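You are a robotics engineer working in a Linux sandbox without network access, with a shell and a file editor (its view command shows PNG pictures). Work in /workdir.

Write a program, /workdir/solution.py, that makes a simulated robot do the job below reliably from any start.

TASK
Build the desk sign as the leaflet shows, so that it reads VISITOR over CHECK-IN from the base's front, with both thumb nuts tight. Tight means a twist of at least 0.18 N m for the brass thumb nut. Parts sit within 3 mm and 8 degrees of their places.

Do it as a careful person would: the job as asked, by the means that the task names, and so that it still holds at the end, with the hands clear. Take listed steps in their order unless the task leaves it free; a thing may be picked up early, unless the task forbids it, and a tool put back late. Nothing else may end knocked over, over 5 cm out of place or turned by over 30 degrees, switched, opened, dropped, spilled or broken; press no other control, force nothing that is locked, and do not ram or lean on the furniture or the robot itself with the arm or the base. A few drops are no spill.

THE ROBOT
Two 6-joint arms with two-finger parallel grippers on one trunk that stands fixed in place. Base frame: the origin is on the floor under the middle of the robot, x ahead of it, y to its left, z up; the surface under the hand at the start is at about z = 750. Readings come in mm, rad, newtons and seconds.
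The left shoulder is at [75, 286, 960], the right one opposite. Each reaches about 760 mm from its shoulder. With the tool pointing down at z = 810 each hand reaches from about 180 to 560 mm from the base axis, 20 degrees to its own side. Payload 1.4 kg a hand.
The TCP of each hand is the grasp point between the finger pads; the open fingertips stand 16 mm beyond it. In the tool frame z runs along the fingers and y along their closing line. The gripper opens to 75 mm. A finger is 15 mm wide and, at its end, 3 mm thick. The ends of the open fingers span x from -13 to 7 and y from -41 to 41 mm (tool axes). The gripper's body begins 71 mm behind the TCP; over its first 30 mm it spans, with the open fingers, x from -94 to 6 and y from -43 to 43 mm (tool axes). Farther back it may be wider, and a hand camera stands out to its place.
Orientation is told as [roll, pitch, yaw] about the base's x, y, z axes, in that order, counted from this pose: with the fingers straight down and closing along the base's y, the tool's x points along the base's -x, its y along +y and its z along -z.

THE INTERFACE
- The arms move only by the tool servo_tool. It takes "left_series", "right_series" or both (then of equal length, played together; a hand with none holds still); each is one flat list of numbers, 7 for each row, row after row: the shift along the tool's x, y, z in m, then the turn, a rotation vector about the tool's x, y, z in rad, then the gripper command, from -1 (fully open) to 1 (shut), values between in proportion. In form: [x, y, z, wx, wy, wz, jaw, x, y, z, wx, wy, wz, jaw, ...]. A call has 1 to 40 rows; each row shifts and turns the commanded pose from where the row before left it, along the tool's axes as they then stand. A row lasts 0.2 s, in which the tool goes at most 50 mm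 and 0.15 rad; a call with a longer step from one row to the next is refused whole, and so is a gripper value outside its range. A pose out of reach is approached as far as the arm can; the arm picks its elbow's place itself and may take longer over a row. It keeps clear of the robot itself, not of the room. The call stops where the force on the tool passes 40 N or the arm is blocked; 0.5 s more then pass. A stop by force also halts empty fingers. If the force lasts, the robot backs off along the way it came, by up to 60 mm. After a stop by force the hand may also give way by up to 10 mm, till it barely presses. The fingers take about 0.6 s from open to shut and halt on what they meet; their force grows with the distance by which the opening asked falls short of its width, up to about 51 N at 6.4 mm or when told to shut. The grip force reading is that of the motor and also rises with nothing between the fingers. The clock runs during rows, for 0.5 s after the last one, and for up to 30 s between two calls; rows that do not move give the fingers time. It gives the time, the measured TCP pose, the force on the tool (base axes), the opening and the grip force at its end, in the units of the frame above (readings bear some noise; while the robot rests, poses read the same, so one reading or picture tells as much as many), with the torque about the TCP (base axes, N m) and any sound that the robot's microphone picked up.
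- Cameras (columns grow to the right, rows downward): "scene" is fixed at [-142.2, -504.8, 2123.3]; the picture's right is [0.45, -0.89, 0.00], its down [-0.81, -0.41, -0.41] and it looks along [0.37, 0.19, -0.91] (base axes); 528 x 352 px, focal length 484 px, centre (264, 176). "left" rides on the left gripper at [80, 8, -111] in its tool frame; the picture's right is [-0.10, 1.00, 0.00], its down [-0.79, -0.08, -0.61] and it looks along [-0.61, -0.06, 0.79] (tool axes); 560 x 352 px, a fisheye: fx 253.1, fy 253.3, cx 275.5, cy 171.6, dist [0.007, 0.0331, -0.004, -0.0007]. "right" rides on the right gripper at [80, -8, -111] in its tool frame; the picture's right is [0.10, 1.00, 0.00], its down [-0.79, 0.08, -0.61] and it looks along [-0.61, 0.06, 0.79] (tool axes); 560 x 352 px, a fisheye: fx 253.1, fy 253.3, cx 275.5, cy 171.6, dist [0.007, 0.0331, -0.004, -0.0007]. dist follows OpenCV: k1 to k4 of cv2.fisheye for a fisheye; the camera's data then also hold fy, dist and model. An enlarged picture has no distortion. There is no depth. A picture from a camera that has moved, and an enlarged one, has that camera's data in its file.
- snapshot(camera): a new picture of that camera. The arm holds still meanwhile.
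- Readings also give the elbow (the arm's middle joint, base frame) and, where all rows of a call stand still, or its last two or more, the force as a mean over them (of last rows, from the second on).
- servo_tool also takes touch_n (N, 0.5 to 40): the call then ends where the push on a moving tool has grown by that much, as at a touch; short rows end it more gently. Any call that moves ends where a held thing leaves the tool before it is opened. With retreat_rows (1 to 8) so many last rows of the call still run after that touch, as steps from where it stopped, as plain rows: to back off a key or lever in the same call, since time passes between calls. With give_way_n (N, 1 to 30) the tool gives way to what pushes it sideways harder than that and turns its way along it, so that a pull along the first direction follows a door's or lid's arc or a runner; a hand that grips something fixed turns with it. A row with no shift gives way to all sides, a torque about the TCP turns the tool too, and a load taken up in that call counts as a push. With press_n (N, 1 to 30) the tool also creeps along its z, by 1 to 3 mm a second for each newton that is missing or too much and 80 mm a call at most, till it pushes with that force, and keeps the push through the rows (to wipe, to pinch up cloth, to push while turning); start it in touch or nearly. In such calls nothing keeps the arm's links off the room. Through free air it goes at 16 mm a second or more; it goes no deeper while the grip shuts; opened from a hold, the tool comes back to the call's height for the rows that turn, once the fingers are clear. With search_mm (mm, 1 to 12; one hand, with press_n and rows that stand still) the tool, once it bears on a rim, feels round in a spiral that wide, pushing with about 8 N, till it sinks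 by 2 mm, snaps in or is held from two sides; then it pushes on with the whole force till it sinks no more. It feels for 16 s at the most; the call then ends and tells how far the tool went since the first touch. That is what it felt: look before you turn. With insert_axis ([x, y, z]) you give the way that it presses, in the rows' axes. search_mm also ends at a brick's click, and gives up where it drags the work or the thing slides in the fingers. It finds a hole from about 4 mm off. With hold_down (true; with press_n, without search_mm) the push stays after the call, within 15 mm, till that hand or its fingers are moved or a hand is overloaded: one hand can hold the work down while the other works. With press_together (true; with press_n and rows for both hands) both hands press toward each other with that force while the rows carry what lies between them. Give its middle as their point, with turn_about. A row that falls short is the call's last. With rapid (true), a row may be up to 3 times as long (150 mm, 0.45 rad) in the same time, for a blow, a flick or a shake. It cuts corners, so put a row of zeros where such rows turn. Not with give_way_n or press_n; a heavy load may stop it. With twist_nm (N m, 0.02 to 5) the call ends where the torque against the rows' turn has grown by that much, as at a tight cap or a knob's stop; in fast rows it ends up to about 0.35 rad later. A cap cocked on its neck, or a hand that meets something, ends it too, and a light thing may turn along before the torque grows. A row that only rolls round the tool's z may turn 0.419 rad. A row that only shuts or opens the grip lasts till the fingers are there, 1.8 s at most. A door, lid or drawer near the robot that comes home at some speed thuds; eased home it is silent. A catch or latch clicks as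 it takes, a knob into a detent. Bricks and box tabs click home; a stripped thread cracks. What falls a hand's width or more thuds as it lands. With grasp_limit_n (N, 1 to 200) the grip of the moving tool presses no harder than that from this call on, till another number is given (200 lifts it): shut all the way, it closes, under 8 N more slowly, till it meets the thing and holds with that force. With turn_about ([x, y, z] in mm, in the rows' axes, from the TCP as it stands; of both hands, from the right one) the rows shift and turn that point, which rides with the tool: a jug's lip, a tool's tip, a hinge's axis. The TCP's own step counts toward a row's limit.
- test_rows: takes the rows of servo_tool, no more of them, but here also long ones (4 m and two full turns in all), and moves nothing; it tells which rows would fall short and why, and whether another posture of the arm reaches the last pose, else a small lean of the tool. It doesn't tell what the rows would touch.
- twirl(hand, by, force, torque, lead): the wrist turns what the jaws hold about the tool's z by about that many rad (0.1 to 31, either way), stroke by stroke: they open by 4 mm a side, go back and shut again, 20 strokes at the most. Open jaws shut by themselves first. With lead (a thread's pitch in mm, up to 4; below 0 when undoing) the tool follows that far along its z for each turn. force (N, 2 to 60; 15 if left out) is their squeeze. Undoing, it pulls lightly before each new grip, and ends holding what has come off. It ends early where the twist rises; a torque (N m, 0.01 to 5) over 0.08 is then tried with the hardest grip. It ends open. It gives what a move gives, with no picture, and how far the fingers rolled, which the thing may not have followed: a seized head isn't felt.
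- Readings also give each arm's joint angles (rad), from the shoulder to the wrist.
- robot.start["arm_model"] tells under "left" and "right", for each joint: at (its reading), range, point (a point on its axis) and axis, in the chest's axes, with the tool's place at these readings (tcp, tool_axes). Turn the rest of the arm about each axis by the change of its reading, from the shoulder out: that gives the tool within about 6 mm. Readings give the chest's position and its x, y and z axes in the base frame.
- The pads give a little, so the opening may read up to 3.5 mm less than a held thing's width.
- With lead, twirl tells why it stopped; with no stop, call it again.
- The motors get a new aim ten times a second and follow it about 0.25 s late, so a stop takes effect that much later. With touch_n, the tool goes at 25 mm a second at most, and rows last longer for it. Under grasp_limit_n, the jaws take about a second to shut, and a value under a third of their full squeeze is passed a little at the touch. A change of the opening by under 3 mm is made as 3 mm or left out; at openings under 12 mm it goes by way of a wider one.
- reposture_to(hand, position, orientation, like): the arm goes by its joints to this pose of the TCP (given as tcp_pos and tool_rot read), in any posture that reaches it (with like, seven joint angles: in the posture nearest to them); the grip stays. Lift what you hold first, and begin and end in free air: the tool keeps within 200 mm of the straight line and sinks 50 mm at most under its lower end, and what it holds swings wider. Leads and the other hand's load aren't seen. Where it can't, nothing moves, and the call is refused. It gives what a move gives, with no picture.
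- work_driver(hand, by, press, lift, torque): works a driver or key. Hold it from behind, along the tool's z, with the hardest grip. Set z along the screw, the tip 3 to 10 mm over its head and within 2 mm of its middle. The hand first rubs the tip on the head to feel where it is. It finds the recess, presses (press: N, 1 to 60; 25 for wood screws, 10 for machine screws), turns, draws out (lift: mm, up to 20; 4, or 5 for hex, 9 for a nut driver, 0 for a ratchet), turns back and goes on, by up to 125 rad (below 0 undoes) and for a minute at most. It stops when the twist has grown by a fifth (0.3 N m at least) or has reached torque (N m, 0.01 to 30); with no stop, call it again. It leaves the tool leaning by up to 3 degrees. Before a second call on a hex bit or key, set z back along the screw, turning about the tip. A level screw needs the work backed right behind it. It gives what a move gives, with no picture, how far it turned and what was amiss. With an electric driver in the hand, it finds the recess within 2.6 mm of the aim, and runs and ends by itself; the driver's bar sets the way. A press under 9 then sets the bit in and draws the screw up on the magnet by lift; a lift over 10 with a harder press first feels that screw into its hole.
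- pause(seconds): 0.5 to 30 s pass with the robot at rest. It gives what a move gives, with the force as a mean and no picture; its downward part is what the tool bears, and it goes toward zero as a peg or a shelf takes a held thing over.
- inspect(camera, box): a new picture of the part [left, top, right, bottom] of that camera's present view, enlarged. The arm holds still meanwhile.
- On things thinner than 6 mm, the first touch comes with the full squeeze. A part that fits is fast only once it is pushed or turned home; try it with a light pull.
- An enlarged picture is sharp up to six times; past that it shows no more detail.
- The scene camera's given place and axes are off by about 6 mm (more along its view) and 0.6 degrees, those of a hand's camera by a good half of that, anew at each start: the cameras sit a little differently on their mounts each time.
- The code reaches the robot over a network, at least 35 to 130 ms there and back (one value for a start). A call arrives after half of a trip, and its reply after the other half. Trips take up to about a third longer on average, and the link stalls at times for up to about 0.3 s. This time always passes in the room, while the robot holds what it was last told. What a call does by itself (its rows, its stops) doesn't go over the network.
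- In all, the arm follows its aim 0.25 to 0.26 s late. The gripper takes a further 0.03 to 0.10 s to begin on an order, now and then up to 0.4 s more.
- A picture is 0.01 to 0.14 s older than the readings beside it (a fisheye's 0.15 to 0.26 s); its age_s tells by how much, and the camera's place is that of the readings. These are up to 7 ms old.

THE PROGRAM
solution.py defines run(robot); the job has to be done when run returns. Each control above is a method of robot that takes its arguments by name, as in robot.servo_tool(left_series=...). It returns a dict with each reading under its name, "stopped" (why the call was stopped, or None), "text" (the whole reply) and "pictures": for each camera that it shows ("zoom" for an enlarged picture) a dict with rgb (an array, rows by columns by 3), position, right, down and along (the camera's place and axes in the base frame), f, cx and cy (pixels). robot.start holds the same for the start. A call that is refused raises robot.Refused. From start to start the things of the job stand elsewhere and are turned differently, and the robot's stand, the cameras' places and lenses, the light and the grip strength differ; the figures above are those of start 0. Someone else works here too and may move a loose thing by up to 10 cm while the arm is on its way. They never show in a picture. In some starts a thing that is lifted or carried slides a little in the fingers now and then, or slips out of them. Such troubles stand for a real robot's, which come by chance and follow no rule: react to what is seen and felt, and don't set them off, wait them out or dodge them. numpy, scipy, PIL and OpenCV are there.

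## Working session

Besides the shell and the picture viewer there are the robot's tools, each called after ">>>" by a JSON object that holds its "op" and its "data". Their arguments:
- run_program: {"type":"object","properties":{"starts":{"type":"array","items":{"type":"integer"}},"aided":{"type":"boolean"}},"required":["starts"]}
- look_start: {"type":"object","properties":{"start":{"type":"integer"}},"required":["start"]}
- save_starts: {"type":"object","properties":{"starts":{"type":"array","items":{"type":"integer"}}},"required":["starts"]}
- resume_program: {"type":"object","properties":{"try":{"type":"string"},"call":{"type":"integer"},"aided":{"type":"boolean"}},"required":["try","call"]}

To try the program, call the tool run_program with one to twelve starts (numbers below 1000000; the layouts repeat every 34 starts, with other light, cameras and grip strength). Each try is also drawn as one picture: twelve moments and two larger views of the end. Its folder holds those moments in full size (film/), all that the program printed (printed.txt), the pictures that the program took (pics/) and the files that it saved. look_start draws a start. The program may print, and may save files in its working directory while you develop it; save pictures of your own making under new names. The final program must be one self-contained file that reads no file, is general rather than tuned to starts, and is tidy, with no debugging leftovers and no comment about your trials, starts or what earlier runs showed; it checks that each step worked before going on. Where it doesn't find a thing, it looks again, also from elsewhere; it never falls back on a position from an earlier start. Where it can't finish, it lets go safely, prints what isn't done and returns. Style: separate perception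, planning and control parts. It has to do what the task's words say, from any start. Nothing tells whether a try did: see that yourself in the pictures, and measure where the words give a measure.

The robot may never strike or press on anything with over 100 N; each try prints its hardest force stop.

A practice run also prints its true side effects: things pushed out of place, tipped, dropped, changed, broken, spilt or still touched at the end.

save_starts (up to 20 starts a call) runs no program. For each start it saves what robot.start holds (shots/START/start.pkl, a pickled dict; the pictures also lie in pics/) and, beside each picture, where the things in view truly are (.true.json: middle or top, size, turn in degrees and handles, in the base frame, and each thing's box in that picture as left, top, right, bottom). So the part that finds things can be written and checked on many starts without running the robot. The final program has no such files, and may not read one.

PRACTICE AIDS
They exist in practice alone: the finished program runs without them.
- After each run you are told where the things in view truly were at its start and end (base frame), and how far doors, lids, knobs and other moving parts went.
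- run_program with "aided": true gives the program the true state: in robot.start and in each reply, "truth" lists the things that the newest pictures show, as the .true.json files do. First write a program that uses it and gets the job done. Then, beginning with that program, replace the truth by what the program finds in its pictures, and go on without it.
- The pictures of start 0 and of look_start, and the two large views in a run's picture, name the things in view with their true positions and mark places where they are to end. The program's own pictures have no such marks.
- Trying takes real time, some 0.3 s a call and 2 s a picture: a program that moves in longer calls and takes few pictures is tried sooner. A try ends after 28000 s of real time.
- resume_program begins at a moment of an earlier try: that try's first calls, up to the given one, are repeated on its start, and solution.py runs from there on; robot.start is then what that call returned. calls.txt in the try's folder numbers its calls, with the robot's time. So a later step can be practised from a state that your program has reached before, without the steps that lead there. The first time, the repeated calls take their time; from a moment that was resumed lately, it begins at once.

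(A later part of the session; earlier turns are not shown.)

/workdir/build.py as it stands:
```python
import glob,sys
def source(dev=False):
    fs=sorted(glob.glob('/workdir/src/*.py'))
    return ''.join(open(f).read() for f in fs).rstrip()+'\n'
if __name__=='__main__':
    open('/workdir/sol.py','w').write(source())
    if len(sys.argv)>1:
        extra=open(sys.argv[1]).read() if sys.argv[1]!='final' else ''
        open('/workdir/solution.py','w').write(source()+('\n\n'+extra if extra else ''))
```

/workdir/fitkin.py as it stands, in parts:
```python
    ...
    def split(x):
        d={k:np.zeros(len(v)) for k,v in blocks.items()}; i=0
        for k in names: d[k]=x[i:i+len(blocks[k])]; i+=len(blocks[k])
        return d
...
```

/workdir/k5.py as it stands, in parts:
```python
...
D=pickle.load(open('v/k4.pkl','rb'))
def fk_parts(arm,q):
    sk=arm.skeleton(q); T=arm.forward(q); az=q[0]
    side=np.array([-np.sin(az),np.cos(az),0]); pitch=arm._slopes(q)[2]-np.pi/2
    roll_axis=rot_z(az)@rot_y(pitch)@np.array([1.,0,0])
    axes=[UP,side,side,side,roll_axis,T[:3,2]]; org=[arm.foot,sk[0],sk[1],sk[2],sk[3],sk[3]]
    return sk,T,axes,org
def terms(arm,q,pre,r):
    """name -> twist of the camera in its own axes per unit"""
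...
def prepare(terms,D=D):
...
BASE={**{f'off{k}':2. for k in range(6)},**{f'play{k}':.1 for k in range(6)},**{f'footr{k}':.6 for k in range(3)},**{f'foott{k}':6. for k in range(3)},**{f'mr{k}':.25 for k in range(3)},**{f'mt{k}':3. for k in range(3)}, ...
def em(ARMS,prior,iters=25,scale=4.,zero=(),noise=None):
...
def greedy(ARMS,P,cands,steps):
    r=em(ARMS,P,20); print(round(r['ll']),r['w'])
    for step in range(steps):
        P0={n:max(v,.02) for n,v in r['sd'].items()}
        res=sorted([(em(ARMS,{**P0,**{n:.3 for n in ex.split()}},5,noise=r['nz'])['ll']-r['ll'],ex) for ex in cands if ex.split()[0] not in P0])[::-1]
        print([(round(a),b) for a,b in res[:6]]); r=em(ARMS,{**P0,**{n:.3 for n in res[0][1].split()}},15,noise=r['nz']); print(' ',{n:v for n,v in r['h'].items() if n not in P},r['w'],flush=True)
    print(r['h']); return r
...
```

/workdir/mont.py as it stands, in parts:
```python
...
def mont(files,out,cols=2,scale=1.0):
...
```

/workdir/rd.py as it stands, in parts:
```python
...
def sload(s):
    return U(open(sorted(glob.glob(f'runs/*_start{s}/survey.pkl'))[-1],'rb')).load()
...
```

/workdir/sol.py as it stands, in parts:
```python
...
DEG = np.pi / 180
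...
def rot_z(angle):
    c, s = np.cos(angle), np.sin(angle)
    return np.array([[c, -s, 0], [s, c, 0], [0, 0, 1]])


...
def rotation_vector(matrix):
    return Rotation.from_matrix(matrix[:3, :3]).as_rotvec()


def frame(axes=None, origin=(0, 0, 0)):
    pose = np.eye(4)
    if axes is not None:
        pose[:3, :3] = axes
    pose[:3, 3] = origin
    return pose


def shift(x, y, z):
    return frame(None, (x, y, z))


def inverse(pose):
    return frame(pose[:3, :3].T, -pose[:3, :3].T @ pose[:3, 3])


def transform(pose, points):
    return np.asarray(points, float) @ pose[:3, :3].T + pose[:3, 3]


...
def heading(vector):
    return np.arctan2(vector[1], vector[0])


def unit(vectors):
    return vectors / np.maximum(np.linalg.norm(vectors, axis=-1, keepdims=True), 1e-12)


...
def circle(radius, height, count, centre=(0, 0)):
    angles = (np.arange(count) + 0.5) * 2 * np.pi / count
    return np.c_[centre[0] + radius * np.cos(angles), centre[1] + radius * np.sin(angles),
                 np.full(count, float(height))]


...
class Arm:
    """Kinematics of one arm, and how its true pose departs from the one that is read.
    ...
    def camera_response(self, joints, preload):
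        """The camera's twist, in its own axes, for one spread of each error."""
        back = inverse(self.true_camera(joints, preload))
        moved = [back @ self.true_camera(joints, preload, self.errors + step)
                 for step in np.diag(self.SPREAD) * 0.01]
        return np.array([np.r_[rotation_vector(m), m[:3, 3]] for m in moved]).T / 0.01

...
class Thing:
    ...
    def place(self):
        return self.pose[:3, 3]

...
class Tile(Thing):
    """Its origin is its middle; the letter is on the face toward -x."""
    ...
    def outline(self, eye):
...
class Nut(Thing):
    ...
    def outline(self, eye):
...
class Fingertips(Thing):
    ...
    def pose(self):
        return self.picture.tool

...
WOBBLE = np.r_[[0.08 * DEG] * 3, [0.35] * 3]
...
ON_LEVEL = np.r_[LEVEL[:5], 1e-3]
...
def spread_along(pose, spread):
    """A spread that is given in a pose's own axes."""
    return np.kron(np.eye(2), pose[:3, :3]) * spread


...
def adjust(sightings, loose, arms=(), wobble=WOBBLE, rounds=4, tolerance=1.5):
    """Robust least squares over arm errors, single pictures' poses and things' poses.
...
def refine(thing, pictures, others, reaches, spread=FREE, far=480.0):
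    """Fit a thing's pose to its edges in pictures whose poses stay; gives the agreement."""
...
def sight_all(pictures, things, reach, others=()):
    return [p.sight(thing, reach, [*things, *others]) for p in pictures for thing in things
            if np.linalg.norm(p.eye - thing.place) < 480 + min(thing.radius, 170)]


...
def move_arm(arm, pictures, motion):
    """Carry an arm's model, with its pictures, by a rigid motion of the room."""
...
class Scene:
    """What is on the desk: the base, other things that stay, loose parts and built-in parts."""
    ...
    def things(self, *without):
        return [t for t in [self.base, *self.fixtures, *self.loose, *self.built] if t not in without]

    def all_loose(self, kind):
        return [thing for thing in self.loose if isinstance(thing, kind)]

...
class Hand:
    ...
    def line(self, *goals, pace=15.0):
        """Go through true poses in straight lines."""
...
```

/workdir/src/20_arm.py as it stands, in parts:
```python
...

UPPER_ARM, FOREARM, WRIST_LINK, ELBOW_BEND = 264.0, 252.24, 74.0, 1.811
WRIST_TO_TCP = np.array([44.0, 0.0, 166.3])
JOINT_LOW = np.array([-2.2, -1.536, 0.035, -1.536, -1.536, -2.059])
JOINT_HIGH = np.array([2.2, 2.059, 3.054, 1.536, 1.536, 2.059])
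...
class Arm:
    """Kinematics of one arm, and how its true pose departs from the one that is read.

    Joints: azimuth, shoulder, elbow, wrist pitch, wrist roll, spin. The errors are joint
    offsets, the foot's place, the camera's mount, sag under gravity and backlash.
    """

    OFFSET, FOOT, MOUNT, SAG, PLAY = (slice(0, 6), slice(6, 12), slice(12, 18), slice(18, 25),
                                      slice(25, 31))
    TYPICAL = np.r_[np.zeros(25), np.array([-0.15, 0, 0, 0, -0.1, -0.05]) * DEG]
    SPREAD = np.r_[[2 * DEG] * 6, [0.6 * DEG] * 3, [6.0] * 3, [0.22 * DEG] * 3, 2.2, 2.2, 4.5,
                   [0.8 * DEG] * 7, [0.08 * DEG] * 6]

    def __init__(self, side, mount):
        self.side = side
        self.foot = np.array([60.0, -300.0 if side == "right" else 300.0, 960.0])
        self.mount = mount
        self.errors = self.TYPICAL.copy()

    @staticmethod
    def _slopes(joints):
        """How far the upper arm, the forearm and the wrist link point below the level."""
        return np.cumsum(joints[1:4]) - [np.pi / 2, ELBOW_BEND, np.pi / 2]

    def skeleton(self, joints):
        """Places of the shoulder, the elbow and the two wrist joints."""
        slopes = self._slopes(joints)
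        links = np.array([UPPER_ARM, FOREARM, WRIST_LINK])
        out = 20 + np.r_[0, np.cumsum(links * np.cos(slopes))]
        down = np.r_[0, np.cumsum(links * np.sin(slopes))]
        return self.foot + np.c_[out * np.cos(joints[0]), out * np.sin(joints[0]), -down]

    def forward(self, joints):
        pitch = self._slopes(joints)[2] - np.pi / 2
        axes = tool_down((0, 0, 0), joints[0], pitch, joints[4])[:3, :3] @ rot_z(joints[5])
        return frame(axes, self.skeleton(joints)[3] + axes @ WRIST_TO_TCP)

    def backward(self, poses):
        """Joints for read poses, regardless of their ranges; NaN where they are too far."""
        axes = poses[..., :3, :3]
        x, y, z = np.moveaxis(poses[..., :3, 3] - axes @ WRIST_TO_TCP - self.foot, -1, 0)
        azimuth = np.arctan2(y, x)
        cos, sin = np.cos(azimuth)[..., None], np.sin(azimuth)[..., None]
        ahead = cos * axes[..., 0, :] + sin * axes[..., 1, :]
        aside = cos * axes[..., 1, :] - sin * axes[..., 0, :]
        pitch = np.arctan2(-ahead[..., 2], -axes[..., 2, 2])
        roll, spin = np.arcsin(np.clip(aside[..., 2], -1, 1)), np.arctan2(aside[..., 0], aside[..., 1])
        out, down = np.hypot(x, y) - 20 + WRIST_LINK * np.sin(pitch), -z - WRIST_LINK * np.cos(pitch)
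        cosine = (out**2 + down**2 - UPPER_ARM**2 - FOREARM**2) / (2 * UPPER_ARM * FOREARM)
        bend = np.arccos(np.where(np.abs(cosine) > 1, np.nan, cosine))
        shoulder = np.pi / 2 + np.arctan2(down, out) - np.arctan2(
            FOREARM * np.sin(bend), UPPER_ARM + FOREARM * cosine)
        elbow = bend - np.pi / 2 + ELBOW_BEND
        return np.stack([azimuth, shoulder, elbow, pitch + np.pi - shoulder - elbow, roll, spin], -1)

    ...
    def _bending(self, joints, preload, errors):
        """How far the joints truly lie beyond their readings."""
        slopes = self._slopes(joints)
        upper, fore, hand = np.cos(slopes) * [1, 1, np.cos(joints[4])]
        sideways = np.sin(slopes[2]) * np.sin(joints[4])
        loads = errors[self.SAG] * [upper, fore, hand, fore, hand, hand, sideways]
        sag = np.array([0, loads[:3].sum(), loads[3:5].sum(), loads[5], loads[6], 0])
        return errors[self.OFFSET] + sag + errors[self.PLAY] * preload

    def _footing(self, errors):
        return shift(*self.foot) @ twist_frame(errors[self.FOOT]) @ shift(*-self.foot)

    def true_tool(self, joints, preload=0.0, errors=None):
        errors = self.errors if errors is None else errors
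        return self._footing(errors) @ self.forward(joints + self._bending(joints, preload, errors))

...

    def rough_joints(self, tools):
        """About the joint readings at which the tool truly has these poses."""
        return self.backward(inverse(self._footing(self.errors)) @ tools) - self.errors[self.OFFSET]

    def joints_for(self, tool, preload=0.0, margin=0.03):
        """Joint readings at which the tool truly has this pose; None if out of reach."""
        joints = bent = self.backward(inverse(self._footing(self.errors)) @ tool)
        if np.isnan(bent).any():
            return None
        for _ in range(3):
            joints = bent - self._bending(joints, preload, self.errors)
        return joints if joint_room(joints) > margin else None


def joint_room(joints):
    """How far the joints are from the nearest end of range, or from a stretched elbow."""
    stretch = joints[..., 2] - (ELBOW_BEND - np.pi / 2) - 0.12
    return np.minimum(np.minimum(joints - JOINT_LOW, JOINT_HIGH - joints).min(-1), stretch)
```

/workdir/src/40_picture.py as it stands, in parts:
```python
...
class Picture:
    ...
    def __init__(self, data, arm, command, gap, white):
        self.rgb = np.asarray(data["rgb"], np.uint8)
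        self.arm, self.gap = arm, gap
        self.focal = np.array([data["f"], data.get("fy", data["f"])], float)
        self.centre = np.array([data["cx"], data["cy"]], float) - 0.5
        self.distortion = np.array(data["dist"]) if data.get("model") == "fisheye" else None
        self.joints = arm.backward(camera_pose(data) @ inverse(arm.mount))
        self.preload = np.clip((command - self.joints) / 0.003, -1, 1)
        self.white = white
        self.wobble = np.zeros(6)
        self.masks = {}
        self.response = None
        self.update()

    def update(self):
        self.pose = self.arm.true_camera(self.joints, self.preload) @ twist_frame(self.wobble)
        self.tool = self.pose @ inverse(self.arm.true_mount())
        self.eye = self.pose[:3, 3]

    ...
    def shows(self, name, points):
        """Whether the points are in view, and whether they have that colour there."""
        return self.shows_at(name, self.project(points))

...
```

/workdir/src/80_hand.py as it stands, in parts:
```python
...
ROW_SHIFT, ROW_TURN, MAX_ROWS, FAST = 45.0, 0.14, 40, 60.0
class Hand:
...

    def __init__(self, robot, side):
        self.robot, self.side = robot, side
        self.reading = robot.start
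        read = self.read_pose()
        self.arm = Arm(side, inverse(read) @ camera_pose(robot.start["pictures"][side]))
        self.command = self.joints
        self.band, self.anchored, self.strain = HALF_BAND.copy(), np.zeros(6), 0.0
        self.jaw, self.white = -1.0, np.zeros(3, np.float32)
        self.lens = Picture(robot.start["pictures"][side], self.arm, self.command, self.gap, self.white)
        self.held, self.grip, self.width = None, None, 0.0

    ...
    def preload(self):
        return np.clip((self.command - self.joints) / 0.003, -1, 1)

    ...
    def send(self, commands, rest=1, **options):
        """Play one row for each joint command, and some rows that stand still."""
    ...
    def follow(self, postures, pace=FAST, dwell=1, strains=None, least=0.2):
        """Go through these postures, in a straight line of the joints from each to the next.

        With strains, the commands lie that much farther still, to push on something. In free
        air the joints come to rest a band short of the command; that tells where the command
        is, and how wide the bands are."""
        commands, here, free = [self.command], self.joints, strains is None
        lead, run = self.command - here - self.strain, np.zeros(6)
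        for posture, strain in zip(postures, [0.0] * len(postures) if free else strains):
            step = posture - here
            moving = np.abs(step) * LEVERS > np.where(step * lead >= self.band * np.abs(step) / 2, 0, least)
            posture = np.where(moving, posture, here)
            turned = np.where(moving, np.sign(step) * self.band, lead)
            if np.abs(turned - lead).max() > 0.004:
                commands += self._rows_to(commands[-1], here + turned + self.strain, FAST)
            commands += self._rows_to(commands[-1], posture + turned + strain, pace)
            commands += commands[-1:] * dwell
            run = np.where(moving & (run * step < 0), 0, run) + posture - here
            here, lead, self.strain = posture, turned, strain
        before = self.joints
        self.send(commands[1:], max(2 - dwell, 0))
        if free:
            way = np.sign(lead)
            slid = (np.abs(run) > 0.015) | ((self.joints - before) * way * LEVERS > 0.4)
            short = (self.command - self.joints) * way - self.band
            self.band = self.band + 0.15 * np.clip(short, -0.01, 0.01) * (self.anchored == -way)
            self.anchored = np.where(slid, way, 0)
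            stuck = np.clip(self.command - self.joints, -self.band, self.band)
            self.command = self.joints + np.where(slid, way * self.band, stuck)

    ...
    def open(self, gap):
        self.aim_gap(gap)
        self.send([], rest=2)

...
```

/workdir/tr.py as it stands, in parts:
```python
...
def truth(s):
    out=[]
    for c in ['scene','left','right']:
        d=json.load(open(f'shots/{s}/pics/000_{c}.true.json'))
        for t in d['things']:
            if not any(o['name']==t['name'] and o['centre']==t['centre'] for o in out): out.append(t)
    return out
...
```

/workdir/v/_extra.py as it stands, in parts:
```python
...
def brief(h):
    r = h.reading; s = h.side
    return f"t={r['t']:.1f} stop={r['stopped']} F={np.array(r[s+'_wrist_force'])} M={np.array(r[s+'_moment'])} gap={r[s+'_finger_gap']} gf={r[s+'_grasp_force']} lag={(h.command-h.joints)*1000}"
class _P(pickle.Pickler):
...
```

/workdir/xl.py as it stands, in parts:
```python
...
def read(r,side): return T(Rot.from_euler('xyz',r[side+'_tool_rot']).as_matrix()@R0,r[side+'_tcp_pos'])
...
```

```bash
cd /workdir; cat > k6.py <<'E'
from k5 import *
ARMS=prepare(terms,D[:12])
P={**BASE,**{n:.5 for n in 'toolt0 toolt1 toolt2 len0 len1 len2 f asp lat rad x3 x4 l3 twist1 twist2 twist3'.split()}}
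r=em(ARMS,P,20); names=list(P); print(r['w'])
W,Hh=440,300; ims=[]
for mode in range(3):
 for k in (0,3,4,5):
  im=np.full((Hh,W,3),255,'u1'); cv2.line(im,(W//2,0),(W//2,Hh),(200,)*3); cv2.line(im,(0,Hh//2),(W,Hh//2),(200,)*3)
  for (s,side,obs,f),res,th in zip(ARMS,r['res'],r['M']):
    for (T,y,C,rec),e in zip(obs,res):
        if 'cmd' not in rec: continue
        tot=e[6+k]+th[names.index(f'play{k}')]*rec['pre'][k]; lag=(rec['cmd']-rec['q'])[k]*1000
        if mode==0: x=lag/(8 if k==0 else 25)
        elif mode==1:
            if rec['kind']!='slow': continue
            x=(rec['hist'][-1]-rec['hist'][-2])[k]*1000/15
        else:
            arm=Arm(side,np.eye(4)); sk,Tt,axes,org=fk_parts(arm,rec['q']); F=np.array(rec['reading'][side+'_wrist_force']); M=np.array(rec['reading'][side+'_moment'])
            x=axes[k]@(M+np.cross(Tt[:3,3]-org[k],F)/1000)/(1 if k==0 else .4)
        cv2.circle(im,(int(W/2+x*W/2),int(Hh/2-tot/.5*Hh/2)),2,(255,0,0) if rec['kind']=='fast' else (0,0,255),-1)
  cv2.putText(im,f'j{k} '+['lag','last step','torque'][mode],(5,15),0,.5,(0,0,0)); ims.append(im)
mont(ims,'v/a.png',4)
E
python k6.py
```

```text
[0.04 0.04 0.04 0.35 0.19 0.29 0.1  0.02 0.03 0.09 0.08 0.13]
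```

View /workdir/v/a.png

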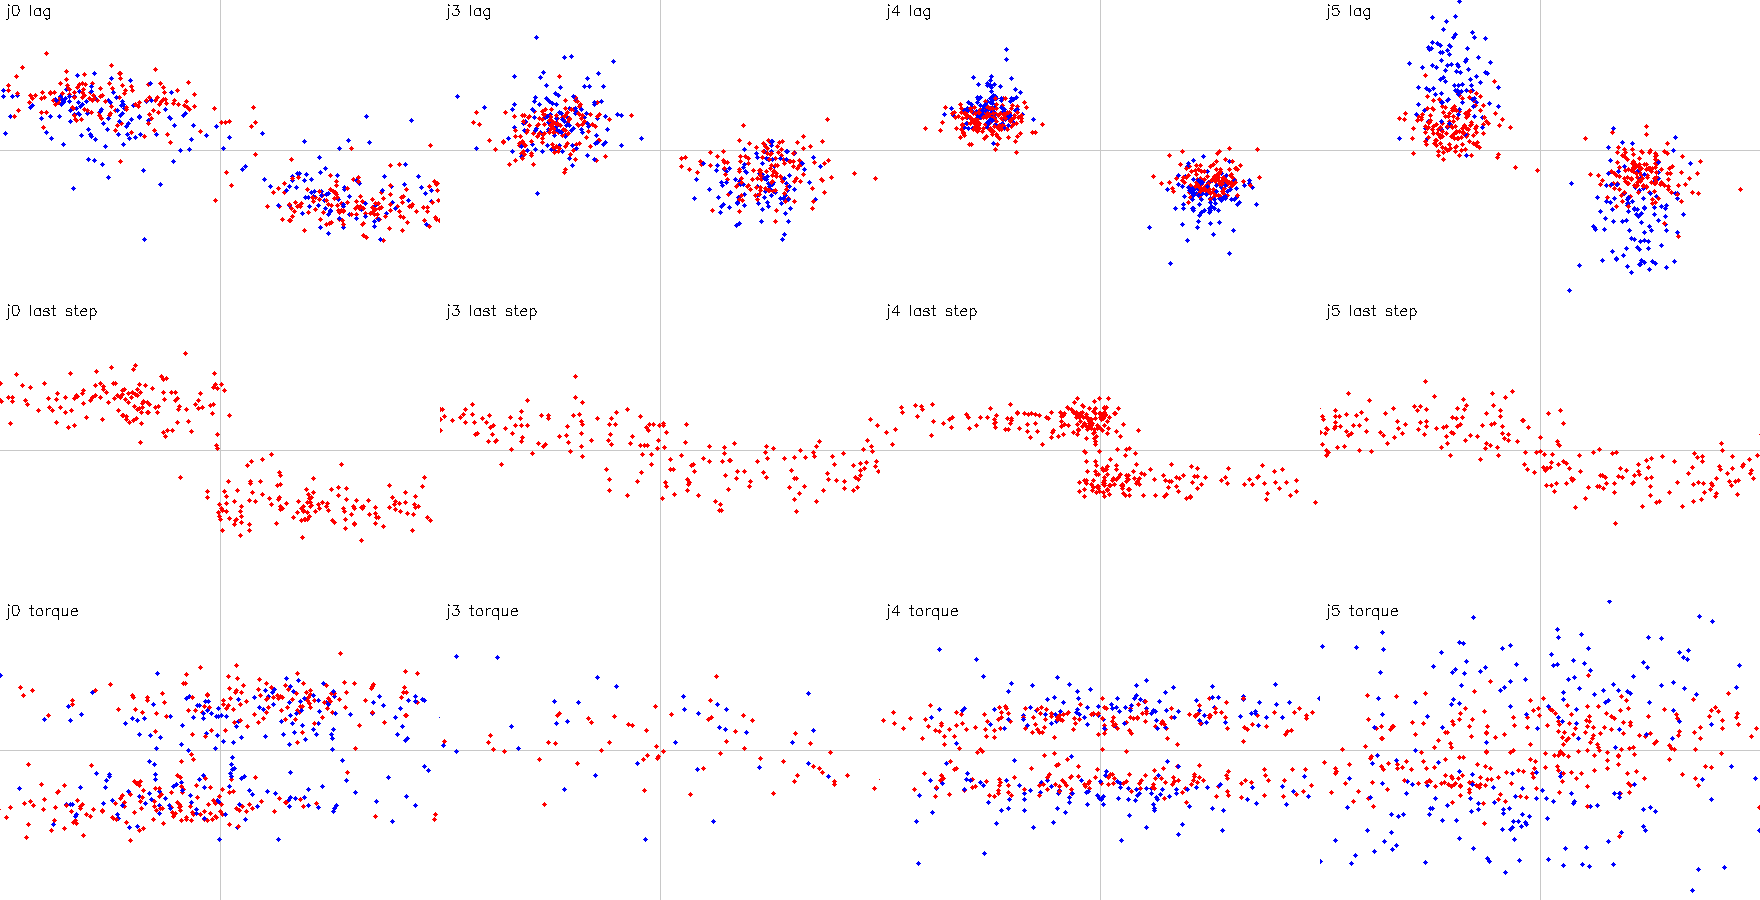

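```bash
cd /workdir; cat > k7.py <<'E'
from k5 import *
def terms2(arm,q,pre,r):
    T=terms(arm,q,pre,r); way=np.clip((r['cmd']-r['q'])/.0015,-1,1) if 'cmd' in r else np.clip(pre*2,-1,1)
    for k in range(6):
        T[f'way{k}']=T[f'off{k}']*way[k]; T[f'fast{k}']=T[f'off{k}']*way[k]*(r['kind'] in('fast','survey'))
    return T
def prep():
    ARMS=prepare(terms2)
    for a in ARMS:
        for i,(T,y,C,r) in enumerate(a[2]):
            J=np.array([T[f'off{k}'] for k in range(6)]).T
            if r['kind']!='slow': a[2][i]=(T,y,C+(J*np.array([.08,.01,.02,.07,.05,.12])**2)@J.T/4*(.4 if r['kind']=='old' else 1),r)
    return ARMS
B2={**{n:v for n,v in BASE.items() if 'play' not in n},**{f'way{k}':.02 for k in range(6)},**{f'fast{k}':.02 for k in (0,3,4,5)},**{n:.5 for n in 'toolt0 toolt1 toolt2 len0 len1 f asp'.split()}}
if __name__=='__main__':
    greedy(prep(),B2,['k1','cx cy','x1','x2','x3','x4','x5','x3 x4','toolr0 toolr1','len2','twist0','twist1','twist2','twist3','lat','rad','l3',*[f'gain{k}' for k in range(6)],*[f'sin{k} cos{k}' for k in range(6)]],5)
E
time python k7.py
```

```text
16622 [0.03 0.03 0.02 0.33 0.26 0.3  0.06 0.01 0.02 0.06 0.04 0.01]
[(51, 'sin3 cos3'), (36, 'rad'), (30, 'x1'), (27, 'sin0 cos0'), (26, 'sin5 cos5'), (26, 'x2')]
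  {'sin3': (0.461, 0.04, 0.0), 'cos3': (0.122, 0.03, 0.01)} [0.02 0.02 0.02 0.33 0.25 0.3  0.06 0.01 0.02 0.05 0.04 0.01]
[(28, 'sin0 cos0'), (27, 'x1'), (25, 'sin5 cos5'), (20, 'x2'), (20, 'gain5'), (14, 'cx cy')]
  {'sin3': (0.468, 0.04, 0.0), 'cos3': (0.119, 0.03, 0.0), 'sin0': (-0.0, 0.01, 0.05), 'cos0': (0.128, 0.02, 0.05)} [0.02 0.02 0.02 0.32 0.26 0.29 0.05 0.01 0.02 0.06 0.04 0.01]
[(27, 'x1'), (25, 'sin5 cos5'), (21, 'gain5'), (20, 'x2'), (15, 'rad'), (14, 'cx cy')]
  {'sin3': (0.454, 0.04, 0.0), 'cos3': (0.118, 0.03, 0.0), 'sin0': (-0.001, 0.01, 0.05), 'cos0': (0.126, 0.02, 0.05), 'x1': (-0.04, 0.01, 0.02)} [0.02 0.02 0.02 0.32 0.25 0.28 0.05 0.01 0.01 0.06 0.04 0.01]
[(25, 'sin5 cos5'), (22, 'gain5'), (16, 'rad'), (15, 'cx cy'), (12, 'sin4 cos4'), (12, 'sin2 cos2')]
  {'sin3': (0.455, 0.04, 0.0), 'cos3': (0.112, 0.03, 0.0), 'sin0': (0.005, 0.01, 0.04), 'cos0': (0.121, 0.02, 0.05), 'x1': (-0.04, 0.01, 0.02), 'sin5': (-0.034, 0.01, 0.02), 'cos5': (0.009, 0.01, 0.01)} [0.02 0.02 0.02 0.32 0.25 0.28 0.05 0.02 0.01 0.06 0.05 0.01]
[(14, 'rad'), (14, 'cx cy'), (13, 'sin4 cos4'), (12, 'sin2 cos2'), (9, 'gain2'), (9, 'gain0')]
  {'sin3': (0.35, 0.05, 0.0), 'cos3': (0.151, 0.03, 0.0), 'sin0': (0.007, 0.01, 0.04), 'cos0': (0.123, 0.02, 0.05), 'x1': (-0.042, 0.01, 0.03), 'sin5': (-0.034, 0.01, 0.02), 'cos5': (0.01, 0.01, 0.01), 'rad': (-0.944, 0.21, 0.44)} [0.01 0.02 0.02 0.31 0.24 0.28 0.05 0.01 0.01 0.06 0.05 0.01]
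{'off0': (-0.081, 7.07, 0.4), 'off1': (0.535, 0.14, 0.26), 'off2': (0.189, 0.12, 0.38), 'off3': (-0.854, 0.29, 2.1), 'off4': (0.216, 0.21, 1.56), 'off5': (-0.538, 0.3, 2.24), 'footr0': (0.092, 0.03, 0.18), 'footr1': (-0.949, 0.05, 0.35), 'footr2': (-0.081, 7.07, 0.12), 'foott0': (-2.402, 1.29, 9.9), 'foott1': (0.916, 0.39, 2.96), 'foott2': (-1.052, 0.29, 0.85), 'mr0': (0.009, 0.03, 0.21), 'mr1': (-0.094, 0.04, 0.22), 'mr2': (0.034, 0.03, 0.14), 'mt0': (0.616, 0.29, 2.1), 'mt1': (-0.513, 0.27, 2.03), 'mt2': (0.214, 0.54, 4.11), 's1u': (0.241, 0.02, 0.07), 's1f': (0.056, 0.14, 0.15), 's1h': (0.099, 0.02, 0.01), 's2f': (-0.142, 0.12, 0.07), 's2h': (-0.037, 0.04, 0.0), 's3h': (0.836, 0.05, 0.0), 's4': (-0.664, 0.05, 0.25), 'way0': (-0.136, 0.0, 0.02), 'way1': (-0.054, 0.0, 0.01), 'way2': (-0.025, 0.0, 0.0), 'way3': (-0.051, 0.0, 0.01), 'way4': (-0.082, 0.0, 0.01), 'way5': (-0.056, 0.0, 0.01), 'fast0': (0.048, 0.01, 0.01), 'fast3': (-0.057, 0.01, 0.0), 'fast4': (-0.107, 0.01, 0.01), 'fast5': (-0.194, 0.02, 0.05), 'toolt0': (0.422, 0.12, 0.82), 'toolt1': (0.031, 0.08, 0.57), 'toolt2': (-1.617, 0.14, 0.21), 'len0': (1.161, 0.13, 0.69), 'len1': (0.787, 0.18, 0.51), 'f': (-0.125, 0.01, 0.01), 'asp': (0.059, 0.0, 0.01), 'sin3': (0.35, 0.05, 0.0), 'cos3': (0.151, 0.03, 0.0), 'sin0': (0.007, 0.01, 0.04), 'cos0': (0.123, 0.02, 0.05), 'x1': (-0.042, 0.01, 0.03), 'sin5': (-0.034, 0.01, 0.02), 'cos5': (0.01, 0.01, 0.01), 'rad': (-0.944, 0.21, 0.44)}
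real	0m38.531s
user	0m38.298s
sys	0m0.131s
```

```bash
cd /workdir; cat > k8.py <<'E'
from k7 import *
P={n:v for n,v in B2.items() if n not in('f','asp','s2h')}
r=em(prep(),P,30,zero=('off0','footr2','off5','off4','mr0','mr1','mr2','mt0','mt1','mt2','toolt1','foott0','foott1')); print(r['ll'],r['w'],r['h'])
E
time python k8.py
```

```text
16356.785678480897 [0.03 0.02 0.02 0.35 0.26 0.31 0.06 0.01 0.02 0.06 0.04 0.01] {'off0': (-0.0, 0.0, 0.41), 'off1': (0.516, 0.12, 0.18), 'off2': (0.035, 0.12, 0.4), 'off3': (-0.508, 0.28, 2.1), 'off4': (0.0, 0.0, 1.58), 'off5': (-0.0, 0.0, 2.29), 'footr0': (0.086, 0.03, 0.19), 'footr1': (-0.966, 0.05, 0.35), 'footr2': (-0.0, 0.0, 0.12), 'foott0': (-0.0, 0.0, 10.21), 'foott1': (0.0, 0.0, 3.19), 'foott2': (-1.18, 0.29, 0.92), 'mr0': (-0.0, 0.0, 0.21), 'mr1': (-0.0, 0.0, 0.23), 'mr2': (-0.0, 0.0, 0.13), 'mt0': (0.0, 0.0, 2.16), 'mt1': (-0.0, 0.0, 2.1), 'mt2': (0.0, 0.0, 4.12), 's1u': (0.319, 0.02, 0.07), 's1f': (0.008, 0.13, 0.25), 's1h': (0.071, 0.01, 0.0), 's2f': (0.133, 0.11, 0.04), 's3h': (0.698, 0.02, 0.02), 's4': (-0.596, 0.04, 0.18), 'way0': (-0.142, 0.0, 0.02), 'way1': (-0.061, 0.0, 0.01), 'way2': (-0.025, 0.0, 0.0), 'way3': (-0.051, 0.0, 0.01), 'way4': (-0.087, 0.0, 0.02), 'way5': (-0.067, 0.01, 0.02), 'fast0': (0.051, 0.01, 0.01), 'fast3': (-0.057, 0.01, 0.0), 'fast4': (-0.107, 0.01, 0.01), 'fast5': (-0.197, 0.02, 0.05), 'toolt0': (0.626, 0.11, 0.81), 'toolt1': (0.0, 0.0, 0.58), 'toolt2': (-1.935, 0.17, 0.61), 'len0': (1.187, 0.12, 0.64), 'len1': (0.408, 0.14, 0.72)}
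real	0m4.051s
user	0m3.978s
sys	0m0.072s
```

```bash
cd /workdir; python - <<'E'
import re
s=open('src/20_arm.py').read()
def rep(a,b):
    global s
    assert s.count(a)==1,a
    s=s.replace(a,b)
rep('''UPPER_ARM, FOREARM, WRIST_LINK, ELBOW_BEND = 264.0, 252.24, 74.0, 1.811
WRIST_TO_TCP = np.array([44.0, 0.0, 166.3])
''','''SIZES = np.array([264.0, 252.24, 44.0, 0.0, 166.3])  # upper arm, forearm, from wrist to TCP
WRIST_LINK, ELBOW_BEND = 74.0, 1.811
''')
a=s.index("    Joints: azimuth"); b=s.index("    def __init__")
s=s[:a]+'''    Joints: azimuth, shoulder, elbow, wrist pitch, wrist roll, spin. The errors are joint
    offsets, the foot's place, the camera's mount, sag under gravity, backlash and link sizes.
    """

    OFFSET, FOOT, MOUNT, SAG, PLAY, SIZE = (slice(0, 6), slice(6, 12), slice(12, 18), slice(18, 24),
                                            slice(24, 30), slice(30, 35))
    UNITS = np.repeat([DEG, 1.0, DEG, 1.0, DEG, 1.0], [9, 3, 3, 3, 12, 5])
    TYPICAL = UNITS * np.r_[(0, 0.5, 0, -0.5, 0, 0), (0.1, -0.95, 0, 0, 0, -1.2), np.zeros(6),
                            (0.32, 0, 0.07, 0.13, 0.7, -0.6), (-0.15, -0.06, -0.03, -0.05, -0.09, -0.07),
                            (1.2, 0.4, 0.6, 0, -1.9)]
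    SPREAD = UNITS * np.r_[(0.5, 0.25, 0.45, 2.2, 2.0, 2.3), (0.25, 0.4, 0.2, 11, 4, 1.5),
                           (0.22, 0.24, 0.16, 2.2, 2.2, 4.3), (0.08, 0.25, 0.03, 0.06, 0.06, 0.2),
                           [0.025] * 6, (0.7, 0.7, 0.8, 0.6, 0.6)]

'''+s[b:]
rep("def skeleton(self, joints):","def skeleton(self, joints, sizes=SIZES):")
rep("np.array([UPPER_ARM, FOREARM, WRIST_LINK])","np.array([*sizes[:2], WRIST_LINK])")
rep("def forward(self, joints):","def forward(self, joints, sizes=SIZES):")
rep("self.skeleton(joints)[3] + axes @ WRIST_TO_TCP","self.skeleton(joints, sizes)[3] + axes @ sizes[2:]")
rep("def backward(self, poses):","def backward(self, poses, sizes=SIZES):")
rep('''        axes = poses[..., :3, :3]
''','''        axes, (upper, fore) = poses[..., :3, :3], sizes[:2]
''')
rep("axes @ WRIST_TO_TCP","axes @ sizes[2:]")
rep("UPPER_ARM**2 - FOREARM**2) / (2 * UPPER_ARM * FOREARM)","upper**2 - fore**2) / (2 * upper * fore)")
rep('''np.arctan2(
            FOREARM * np.sin(bend), UPPER_ARM + FOREARM * cosine)''','''np.arctan2(fore * np.sin(bend), upper + fore * cosine)''')
rep('''[upper, fore, hand, fore, hand, hand, sideways]
        sag = np.array([0, loads[:3].sum(), loads[3:5].sum(), loads[5], loads[6], 0])''','''[upper, fore, hand, fore, hand, sideways]
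        sag = np.array([0, loads[:3].sum(), *loads[3:], 0])''')
rep('''        return self._footing(errors) @ self.forward(joints + self._bending(joints, preload, errors))''','''        bent = joints + self._bending(joints, preload, errors)
        return self._footing(errors) @ self.forward(bent, SIZES + errors[self.SIZE])''')
rep('''    def rough_joints(self, tools):
        """About the joint readings at which the tool truly has these poses."""
        return self.backward(inverse(self._footing(self.errors)) @ tools) - self.errors[self.OFFSET]
''','''    def _true_joints(self, tools):
        return self.backward(inverse(self._footing(self.errors)) @ tools, SIZES + self.errors[self.SIZE])

    def rough_joints(self, tools):
        """About the joint readings at which the tool truly has these poses."""
        return self._true_joints(tools) - self.errors[self.OFFSET]
''')
rep("joints = bent = self.backward(inverse(self._footing(self.errors)) @ tool)","joints = bent = self._true_joints(tool)")
rep('''def joint_room(joints):''','''def preload_of(command, joints):
    """To which side of its backlash each joint is driven, from -1 to 1."""
    return np.clip((command - joints) / 0.0015, -1, 1)


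def joint_room(joints):''')
open('src/20_arm.py','w').write(s+'\n')
s=open('src/40_picture.py').read()
rep("np.clip((command - self.joints) / 0.003, -1, 1)","preload_of(command, self.joints)")
open('src/40_picture.py','w').write(s)
s=open('src/80_hand.py').read()
rep("np.clip((self.command - self.joints) / 0.003, -1, 1)","preload_of(self.command, self.joints)")
rep("self.send(commands[1:], max(2 - dwell, 0))","self.send(commands[1:], (4 if pace > FAST / 2 else 2) - dwell)")
open('src/80_hand.py','w').write(s)
E
grep -n "UPPER_ARM\|FOREARM\|WRIST_TO" src/*.py
cat > k9.py <<'E'
from rd import *
def rebuild(D):
    surveys={}
    for side in ('right','left'):
        arm=D['arms'][side]; arm.errors=Arm.TYPICAL.copy(); surveys[arm]=[p for p in D['survey'] if p.arm is arm]
        for p in surveys[arm]: p.wobble=np.zeros(6); p.response=None; p.preload=np.clip(2*p.preload,-1,1); p.update()
    return Scene(surveys)
def offs(p,sc):
    out=[]
    for t in sc.all_loose(Tile):
        if np.linalg.norm(t.place-p.eye)<330 and p.shows('open',t.corners)[0].all():
            seen=Tile(t.pose); f=refine(seen,[p],sc.things(t),(6,4,2),spread_along(frame(np.linalg.svd((t.place-p.eye)[None])[2][::-1].T),np.r_[[1e-4]*3,8,8,.01]),900)
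            if f>.6: out.append(np.linalg.norm(seen.place-t.place))
    return out
if __name__=='__main__':
  for s in map(int,sys.argv[1:]):
    D=sload(s); t0=time.time(); sc=rebuild(D); dt=time.time()-t0; E={}
    pairs=[(t['centre'][0]+1j*t['centre'][1],(lambda m:m.place[0]+1j*m.place[1])(min(sc.all_loose(Tile),key=lambda m:np.linalg.norm(m.place-t['centre'])))) for t in truth(s) if 'tile' in t['name']]
    a,b=np.array(pairs).T; r=((a-a.mean())*(b-b.mean()).conj()).sum(); r/=abs(r); print(s,round(dt),'s; err',np.sort(abs(r*(b-b.mean())-(a-a.mean()))).round(1)[[7,-2,-1]],len(sc.loose))
    for p,k,h,c,_ in D.get('extra',[]):
        p.preload=preload_of(c,p.joints); p.wobble=np.zeros(6); p.update(); E.setdefault((p.arm.side,k),[]).extend(offs(p,sc))
    print('   ',{k:np.percentile(v,(50,90,100)).round(1) for k,v in E.items()},flush=True)
E
python build.py; (NB=1 python k9.py 23 24 25 > v/o1.txt 2>&1 &  NB=1 python k9.py 26 27 28 > v/o2.txt 2>&1; wait; cat v/o1.txt v/o2.txt)
```

```text
23 39 s; err [1.5 2.5 3. ] 19
    {('right', 'slow'): array([1.3, 2.8, 4.9]), ('right', 'fast'): array([1.5, 2.7, 3.7]), ('left', 'fast'): array([1.6, 3. , 3.8]), ('left', 'slow'): array([1.6, 2.5, 2.9])}
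24 29 s; err [1.7 2.5 2.7] 19
    {('right', 'fast'): array([1.5, 2.6, 3.6]), ('right', 'slow'): array([1.2, 2.3, 4.7]), ('left', 'slow'): array([1.2, 2.3, 3. ]), ('left', 'fast'): array([1.5, 2.6, 3.2])}
25 28 s; err [1.1 1.9 1.9] 19
    {('right', 'slow'): array([1.5, 3.1, 4.8]), ('right', 'fast'): array([2.2, 2.9, 3.7]), ('left', 'slow'): array([1.4, 2. , 2.4]), ('left', 'fast'): array([1.1, 1.6, 2.8])}
26 35 s; err [1.3 1.6 1.8] 19
    {('right', 'slow'): array([1.1, 2.2, 3.6]), ('right', 'fast'): array([1.1, 2. , 3. ]), ('left', 'fast'): array([1.6, 3.6, 6.7]), ('left', 'slow'): array([1.2, 1.9, 2.3])}
27 37 s; err [1.9 2.6 3.1] 19
    {('right', 'fast'): array([1.6, 2.3, 3.2]), ('right', 'slow'): array([1.5, 2.5, 3.5]), ('left', 'slow'): array([0.8, 1.7, 2.1]), ('left', 'fast'): array([1.1, 2.1, 3.6])}
28 29 s; err [1.4 1.9 2. ] 19
    {('right', 'fast'): array([1.6, 2.5, 2.6]), ('right', 'slow'): array([1.1, 1.7, 2.3]), ('left', 'slow'): array([0.9, 2.2, 3.3]), ('left', 'fast'): array([0.9, 1.9, 2.5])}
```

```bash
cd /workdir; cat > k10.py <<'E'
from rd import *
for s in map(int,sys.argv[1:]):
    D=sload(s); sc=D['scene']; allp=D['survey']+[e[0] for e in D['extra'] if e[1]=='slow']; tiles=[]
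    for arm in D['arms'].values():
        e=arm.errors; arm.errors=Arm.TYPICAL.copy(); arm.errors[:18]=e[:18]; arm.errors[18:24]=np.r_[e[18:21],e[21],e[23:25]]
    old=[p.pose for p in allp]
    for p in allp: p.response=None; p.update()
    # bring the arm model back onto the old poses
    for arm in D['arms'].values():
      for it in range(3):
        A=np.eye(35); b=(Arm.TYPICAL-arm.errors)/Arm.SPREAD
        for p,o in zip(allp,old):
            if p.arm is arm:
                p.wobble=np.zeros(6); p.update(); m=inverse(p.pose)@o; J=arm.camera_response(p.joints,p.preload)/WOBBLE[:,None]; A+=J.T@J; b+=J.T@(np.r_[rotation_vector(m),m[:3,3]]/WOBBLE)
        arm.errors=arm.errors+np.linalg.solve(A,b)*Arm.SPREAD
    for p in allp: p.update()
    pairs=[]
    for t in truth(s):
        if 'tile' in t['name'] and t['tilt']==0:
            q=Tile(frame(rot_z((t['yaw']+90)*DEG),t['centre'])@shift(.5,0,0)); tiles.append(q)
            m=min(sc.all_loose(Tile),key=lambda m:np.linalg.norm(m.place-q.place)); pairs.append((q.place[0]+1j*q.place[1],m.place[0]+1j*m.place[1]))
    a,b=np.array(pairs).T; r=((a-a.mean())*(b-b.mean()).conj()).sum(); scale=abs(r)/(abs(a-a.mean())**2).sum(); r/=abs(r); o=a.mean()-r*b.mean(); M=frame(rot_z(np.angle(r)),(o.real,o.imag,0))
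    for arm in D['arms'].values(): move_arm(arm,[p for p in allp if p.arm is arm],M)
    for t in sc.things(): t.pose=M@t.pose
    rails=sc.all_loose(Rail); things=[sc.base,*rails,*tiles]
    loose={q:(q.pose,np.r_[1e-5,1e-5,.4*DEG,.3,.3,.05]) for q in tiles}|{q:(frame(rot_z(heading(q.pose[:3,0])),(*q.place[:2],750 if q is sc.base else 764)),np.r_[ON_LEVEL[:5],.5]) for q in [sc.base,*rails]}
    for reach in (5,3,2):
        S=sight_all(allp,things,reach,sc.fixtures); adjust(S,loose,list(D['arms'].values()),WOBBLE*1.5,rounds=3,tolerance=max(1.5,reach))
    R={}
    for x in S:
        if not len(x.points): continue
        p,t=x.picture,x.thing; e=t.outline(transform(inverse(t.pose),p.eye)); j=cKDTree(e.points).query(x.points)[1]
        loc=(transform(t.pose,x.points)-p.eye)@p.pose[:3,:3]; n=unit(x.normals); inw=e.inward[j]@t.pose[:3,:3].T@p.pose[:3,:3]
        mm=-(n*loc).sum(1)*np.sign((n*inw).sum(1)); dist=np.linalg.norm(loc,axis=1)
        for k in range(len(mm)):
            al=np.abs(e.along[j[k]]).argmax(); pt=x.points[k]
            if isinstance(t,Tile): key=('tile',['x','y','z'][al]+('' if al==2 else 'top' if pt[2]>0 else 'bot'))
            else: key=(type(t).__name__,['B','W','Br','BR','D'][e.cue[j[k]]]+'xyz'[al]+str(int(round(pt[2]))*(al!=2)))
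            R.setdefault(key,[]).append((mm[k],dist[k]))
    print(s,'scale',round(scale,4),'(+ = found inward)')
    for key in sorted(R):
        v=np.array(R[key]); 
        if len(v)>150: print('  ',key,len(v),[round(np.median(v[(v[:,1]>a)&(v[:,1]<b),0]),2) for a,b in ((0,250),(250,350),(350,700))])
E
(NB=1 python k10.py 23 > v/o1.txt 2>&1 &  NB=1 python k10.py 27 > v/o2.txt 2>&1; wait; paste v/o1.txt v/o2.txt | column -t -s$'\t')
```

```text
bash: column: command not found
```

```bash
cd /workdir; grep -v Warn v/o1.txt | grep -v "return\|ret =" ; grep -v Warn v/o2.txt | grep -v "return\|ret ="
```

```text
23 scale 1.0039 (+ = found inward)
   ('Base', 'BRx22') 1079 [-0.08, -0.33, -0.64]
   ('Base', 'BRy22') 1983 [-0.07, 0.04, 0.01]
   ('Base', 'Wx6') 153 [0.19, 0.1, 0.24]
   ('Base', 'Wy22') 953 [-0.07, -0.12, -0.14]
   ('Base', 'Wy6') 593 [0.27, 0.16, 0.13]
   ('Base', 'Wz0') 3298 [0.16, 0.2, 0.36]
   ('Rail', 'BRx10') 408 [-0.34, -0.42, -0.02]
   ('Rail', 'BRx14') 1523 [-0.2, -0.35, -0.57]
   ('Rail', 'BRy10') 405 [-0.27, -0.43, -0.16]
   ('Rail', 'BRy14') 2327 [-0.13, -0.22, -0.29]
   ('Rail', 'Wx0') 176 [-0.24, 0.11, 0.19]
   ('Rail', 'Wy0') 1464 [0.31, 0.19, 0.14]
   ('Rail', 'Wy10') 1100 [0.06, 0.1, 0.03]
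   ('Rail', 'Wy14') 935 [0.07, 0.01, -0.03]
   ('Rail', 'Wz0') 201 [0.28, 0.0, 0.04]
   ('tile', 'xbot') 559 [0.19, 0.21, 0.36]
   ('tile', 'xtop') 1145 [-0.01, 0.07, 0.21]
   ('tile', 'ybot') 1326 [0.08, 0.21, 0.33]
   ('tile', 'ytop') 2893 [-0.01, 0.06, 0.18]
   ('tile', 'z') 7535 [0.17, 0.21, 0.3]
27 scale 1.0047 (+ = found inward)
   ('Base', 'BRx22') 1006 [-0.09, -0.31, -0.5]
   ('Base', 'BRy22') 1897 [0.05, 0.01, 0.07]
   ('Base', 'Wy22') 1074 [-0.12, -0.15, -0.24]
   ('Base', 'Wy6') 528 [-0.02, 0.2, -0.21]
   ('Base', 'Wz0') 3112 [0.18, 0.27, 0.43]
   ('Rail', 'BRx10') 381 [-0.29, -0.48, -0.2]
   ('Rail', 'BRx14') 1513 [-0.19, -0.42, -0.61]
   ('Rail', 'BRy10') 387 [-0.31, -0.43, -0.4]
   ('Rail', 'BRy14') 2273 [-0.16, -0.26, -0.32]
   ('Rail', 'Wx0') 168 [0.11, 0.05, 0.11]
   ('Rail', 'Wy0') 1325 [0.24, 0.12, 0.21]
   ('Rail', 'Wy10') 853 [0.05, 0.01, 0.01]
   ('Rail', 'Wy14') 933 [-0.02, 0.05, 0.05]
   ('Rail', 'Wz0') 185 [0.01, -0.15, -0.13]
   ('tile', 'xbot') 561 [0.09, 0.25, 0.48]
   ('tile', 'xtop') 1163 [0.0, 0.13, 0.32]
   ('tile', 'ybot') 1388 [0.18, 0.29, 0.31]
   ('tile', 'ytop') 3011 [-0.0, 0.08, 0.19]
   ('tile', 'z') 7586 [0.18, 0.23, 0.37]
```

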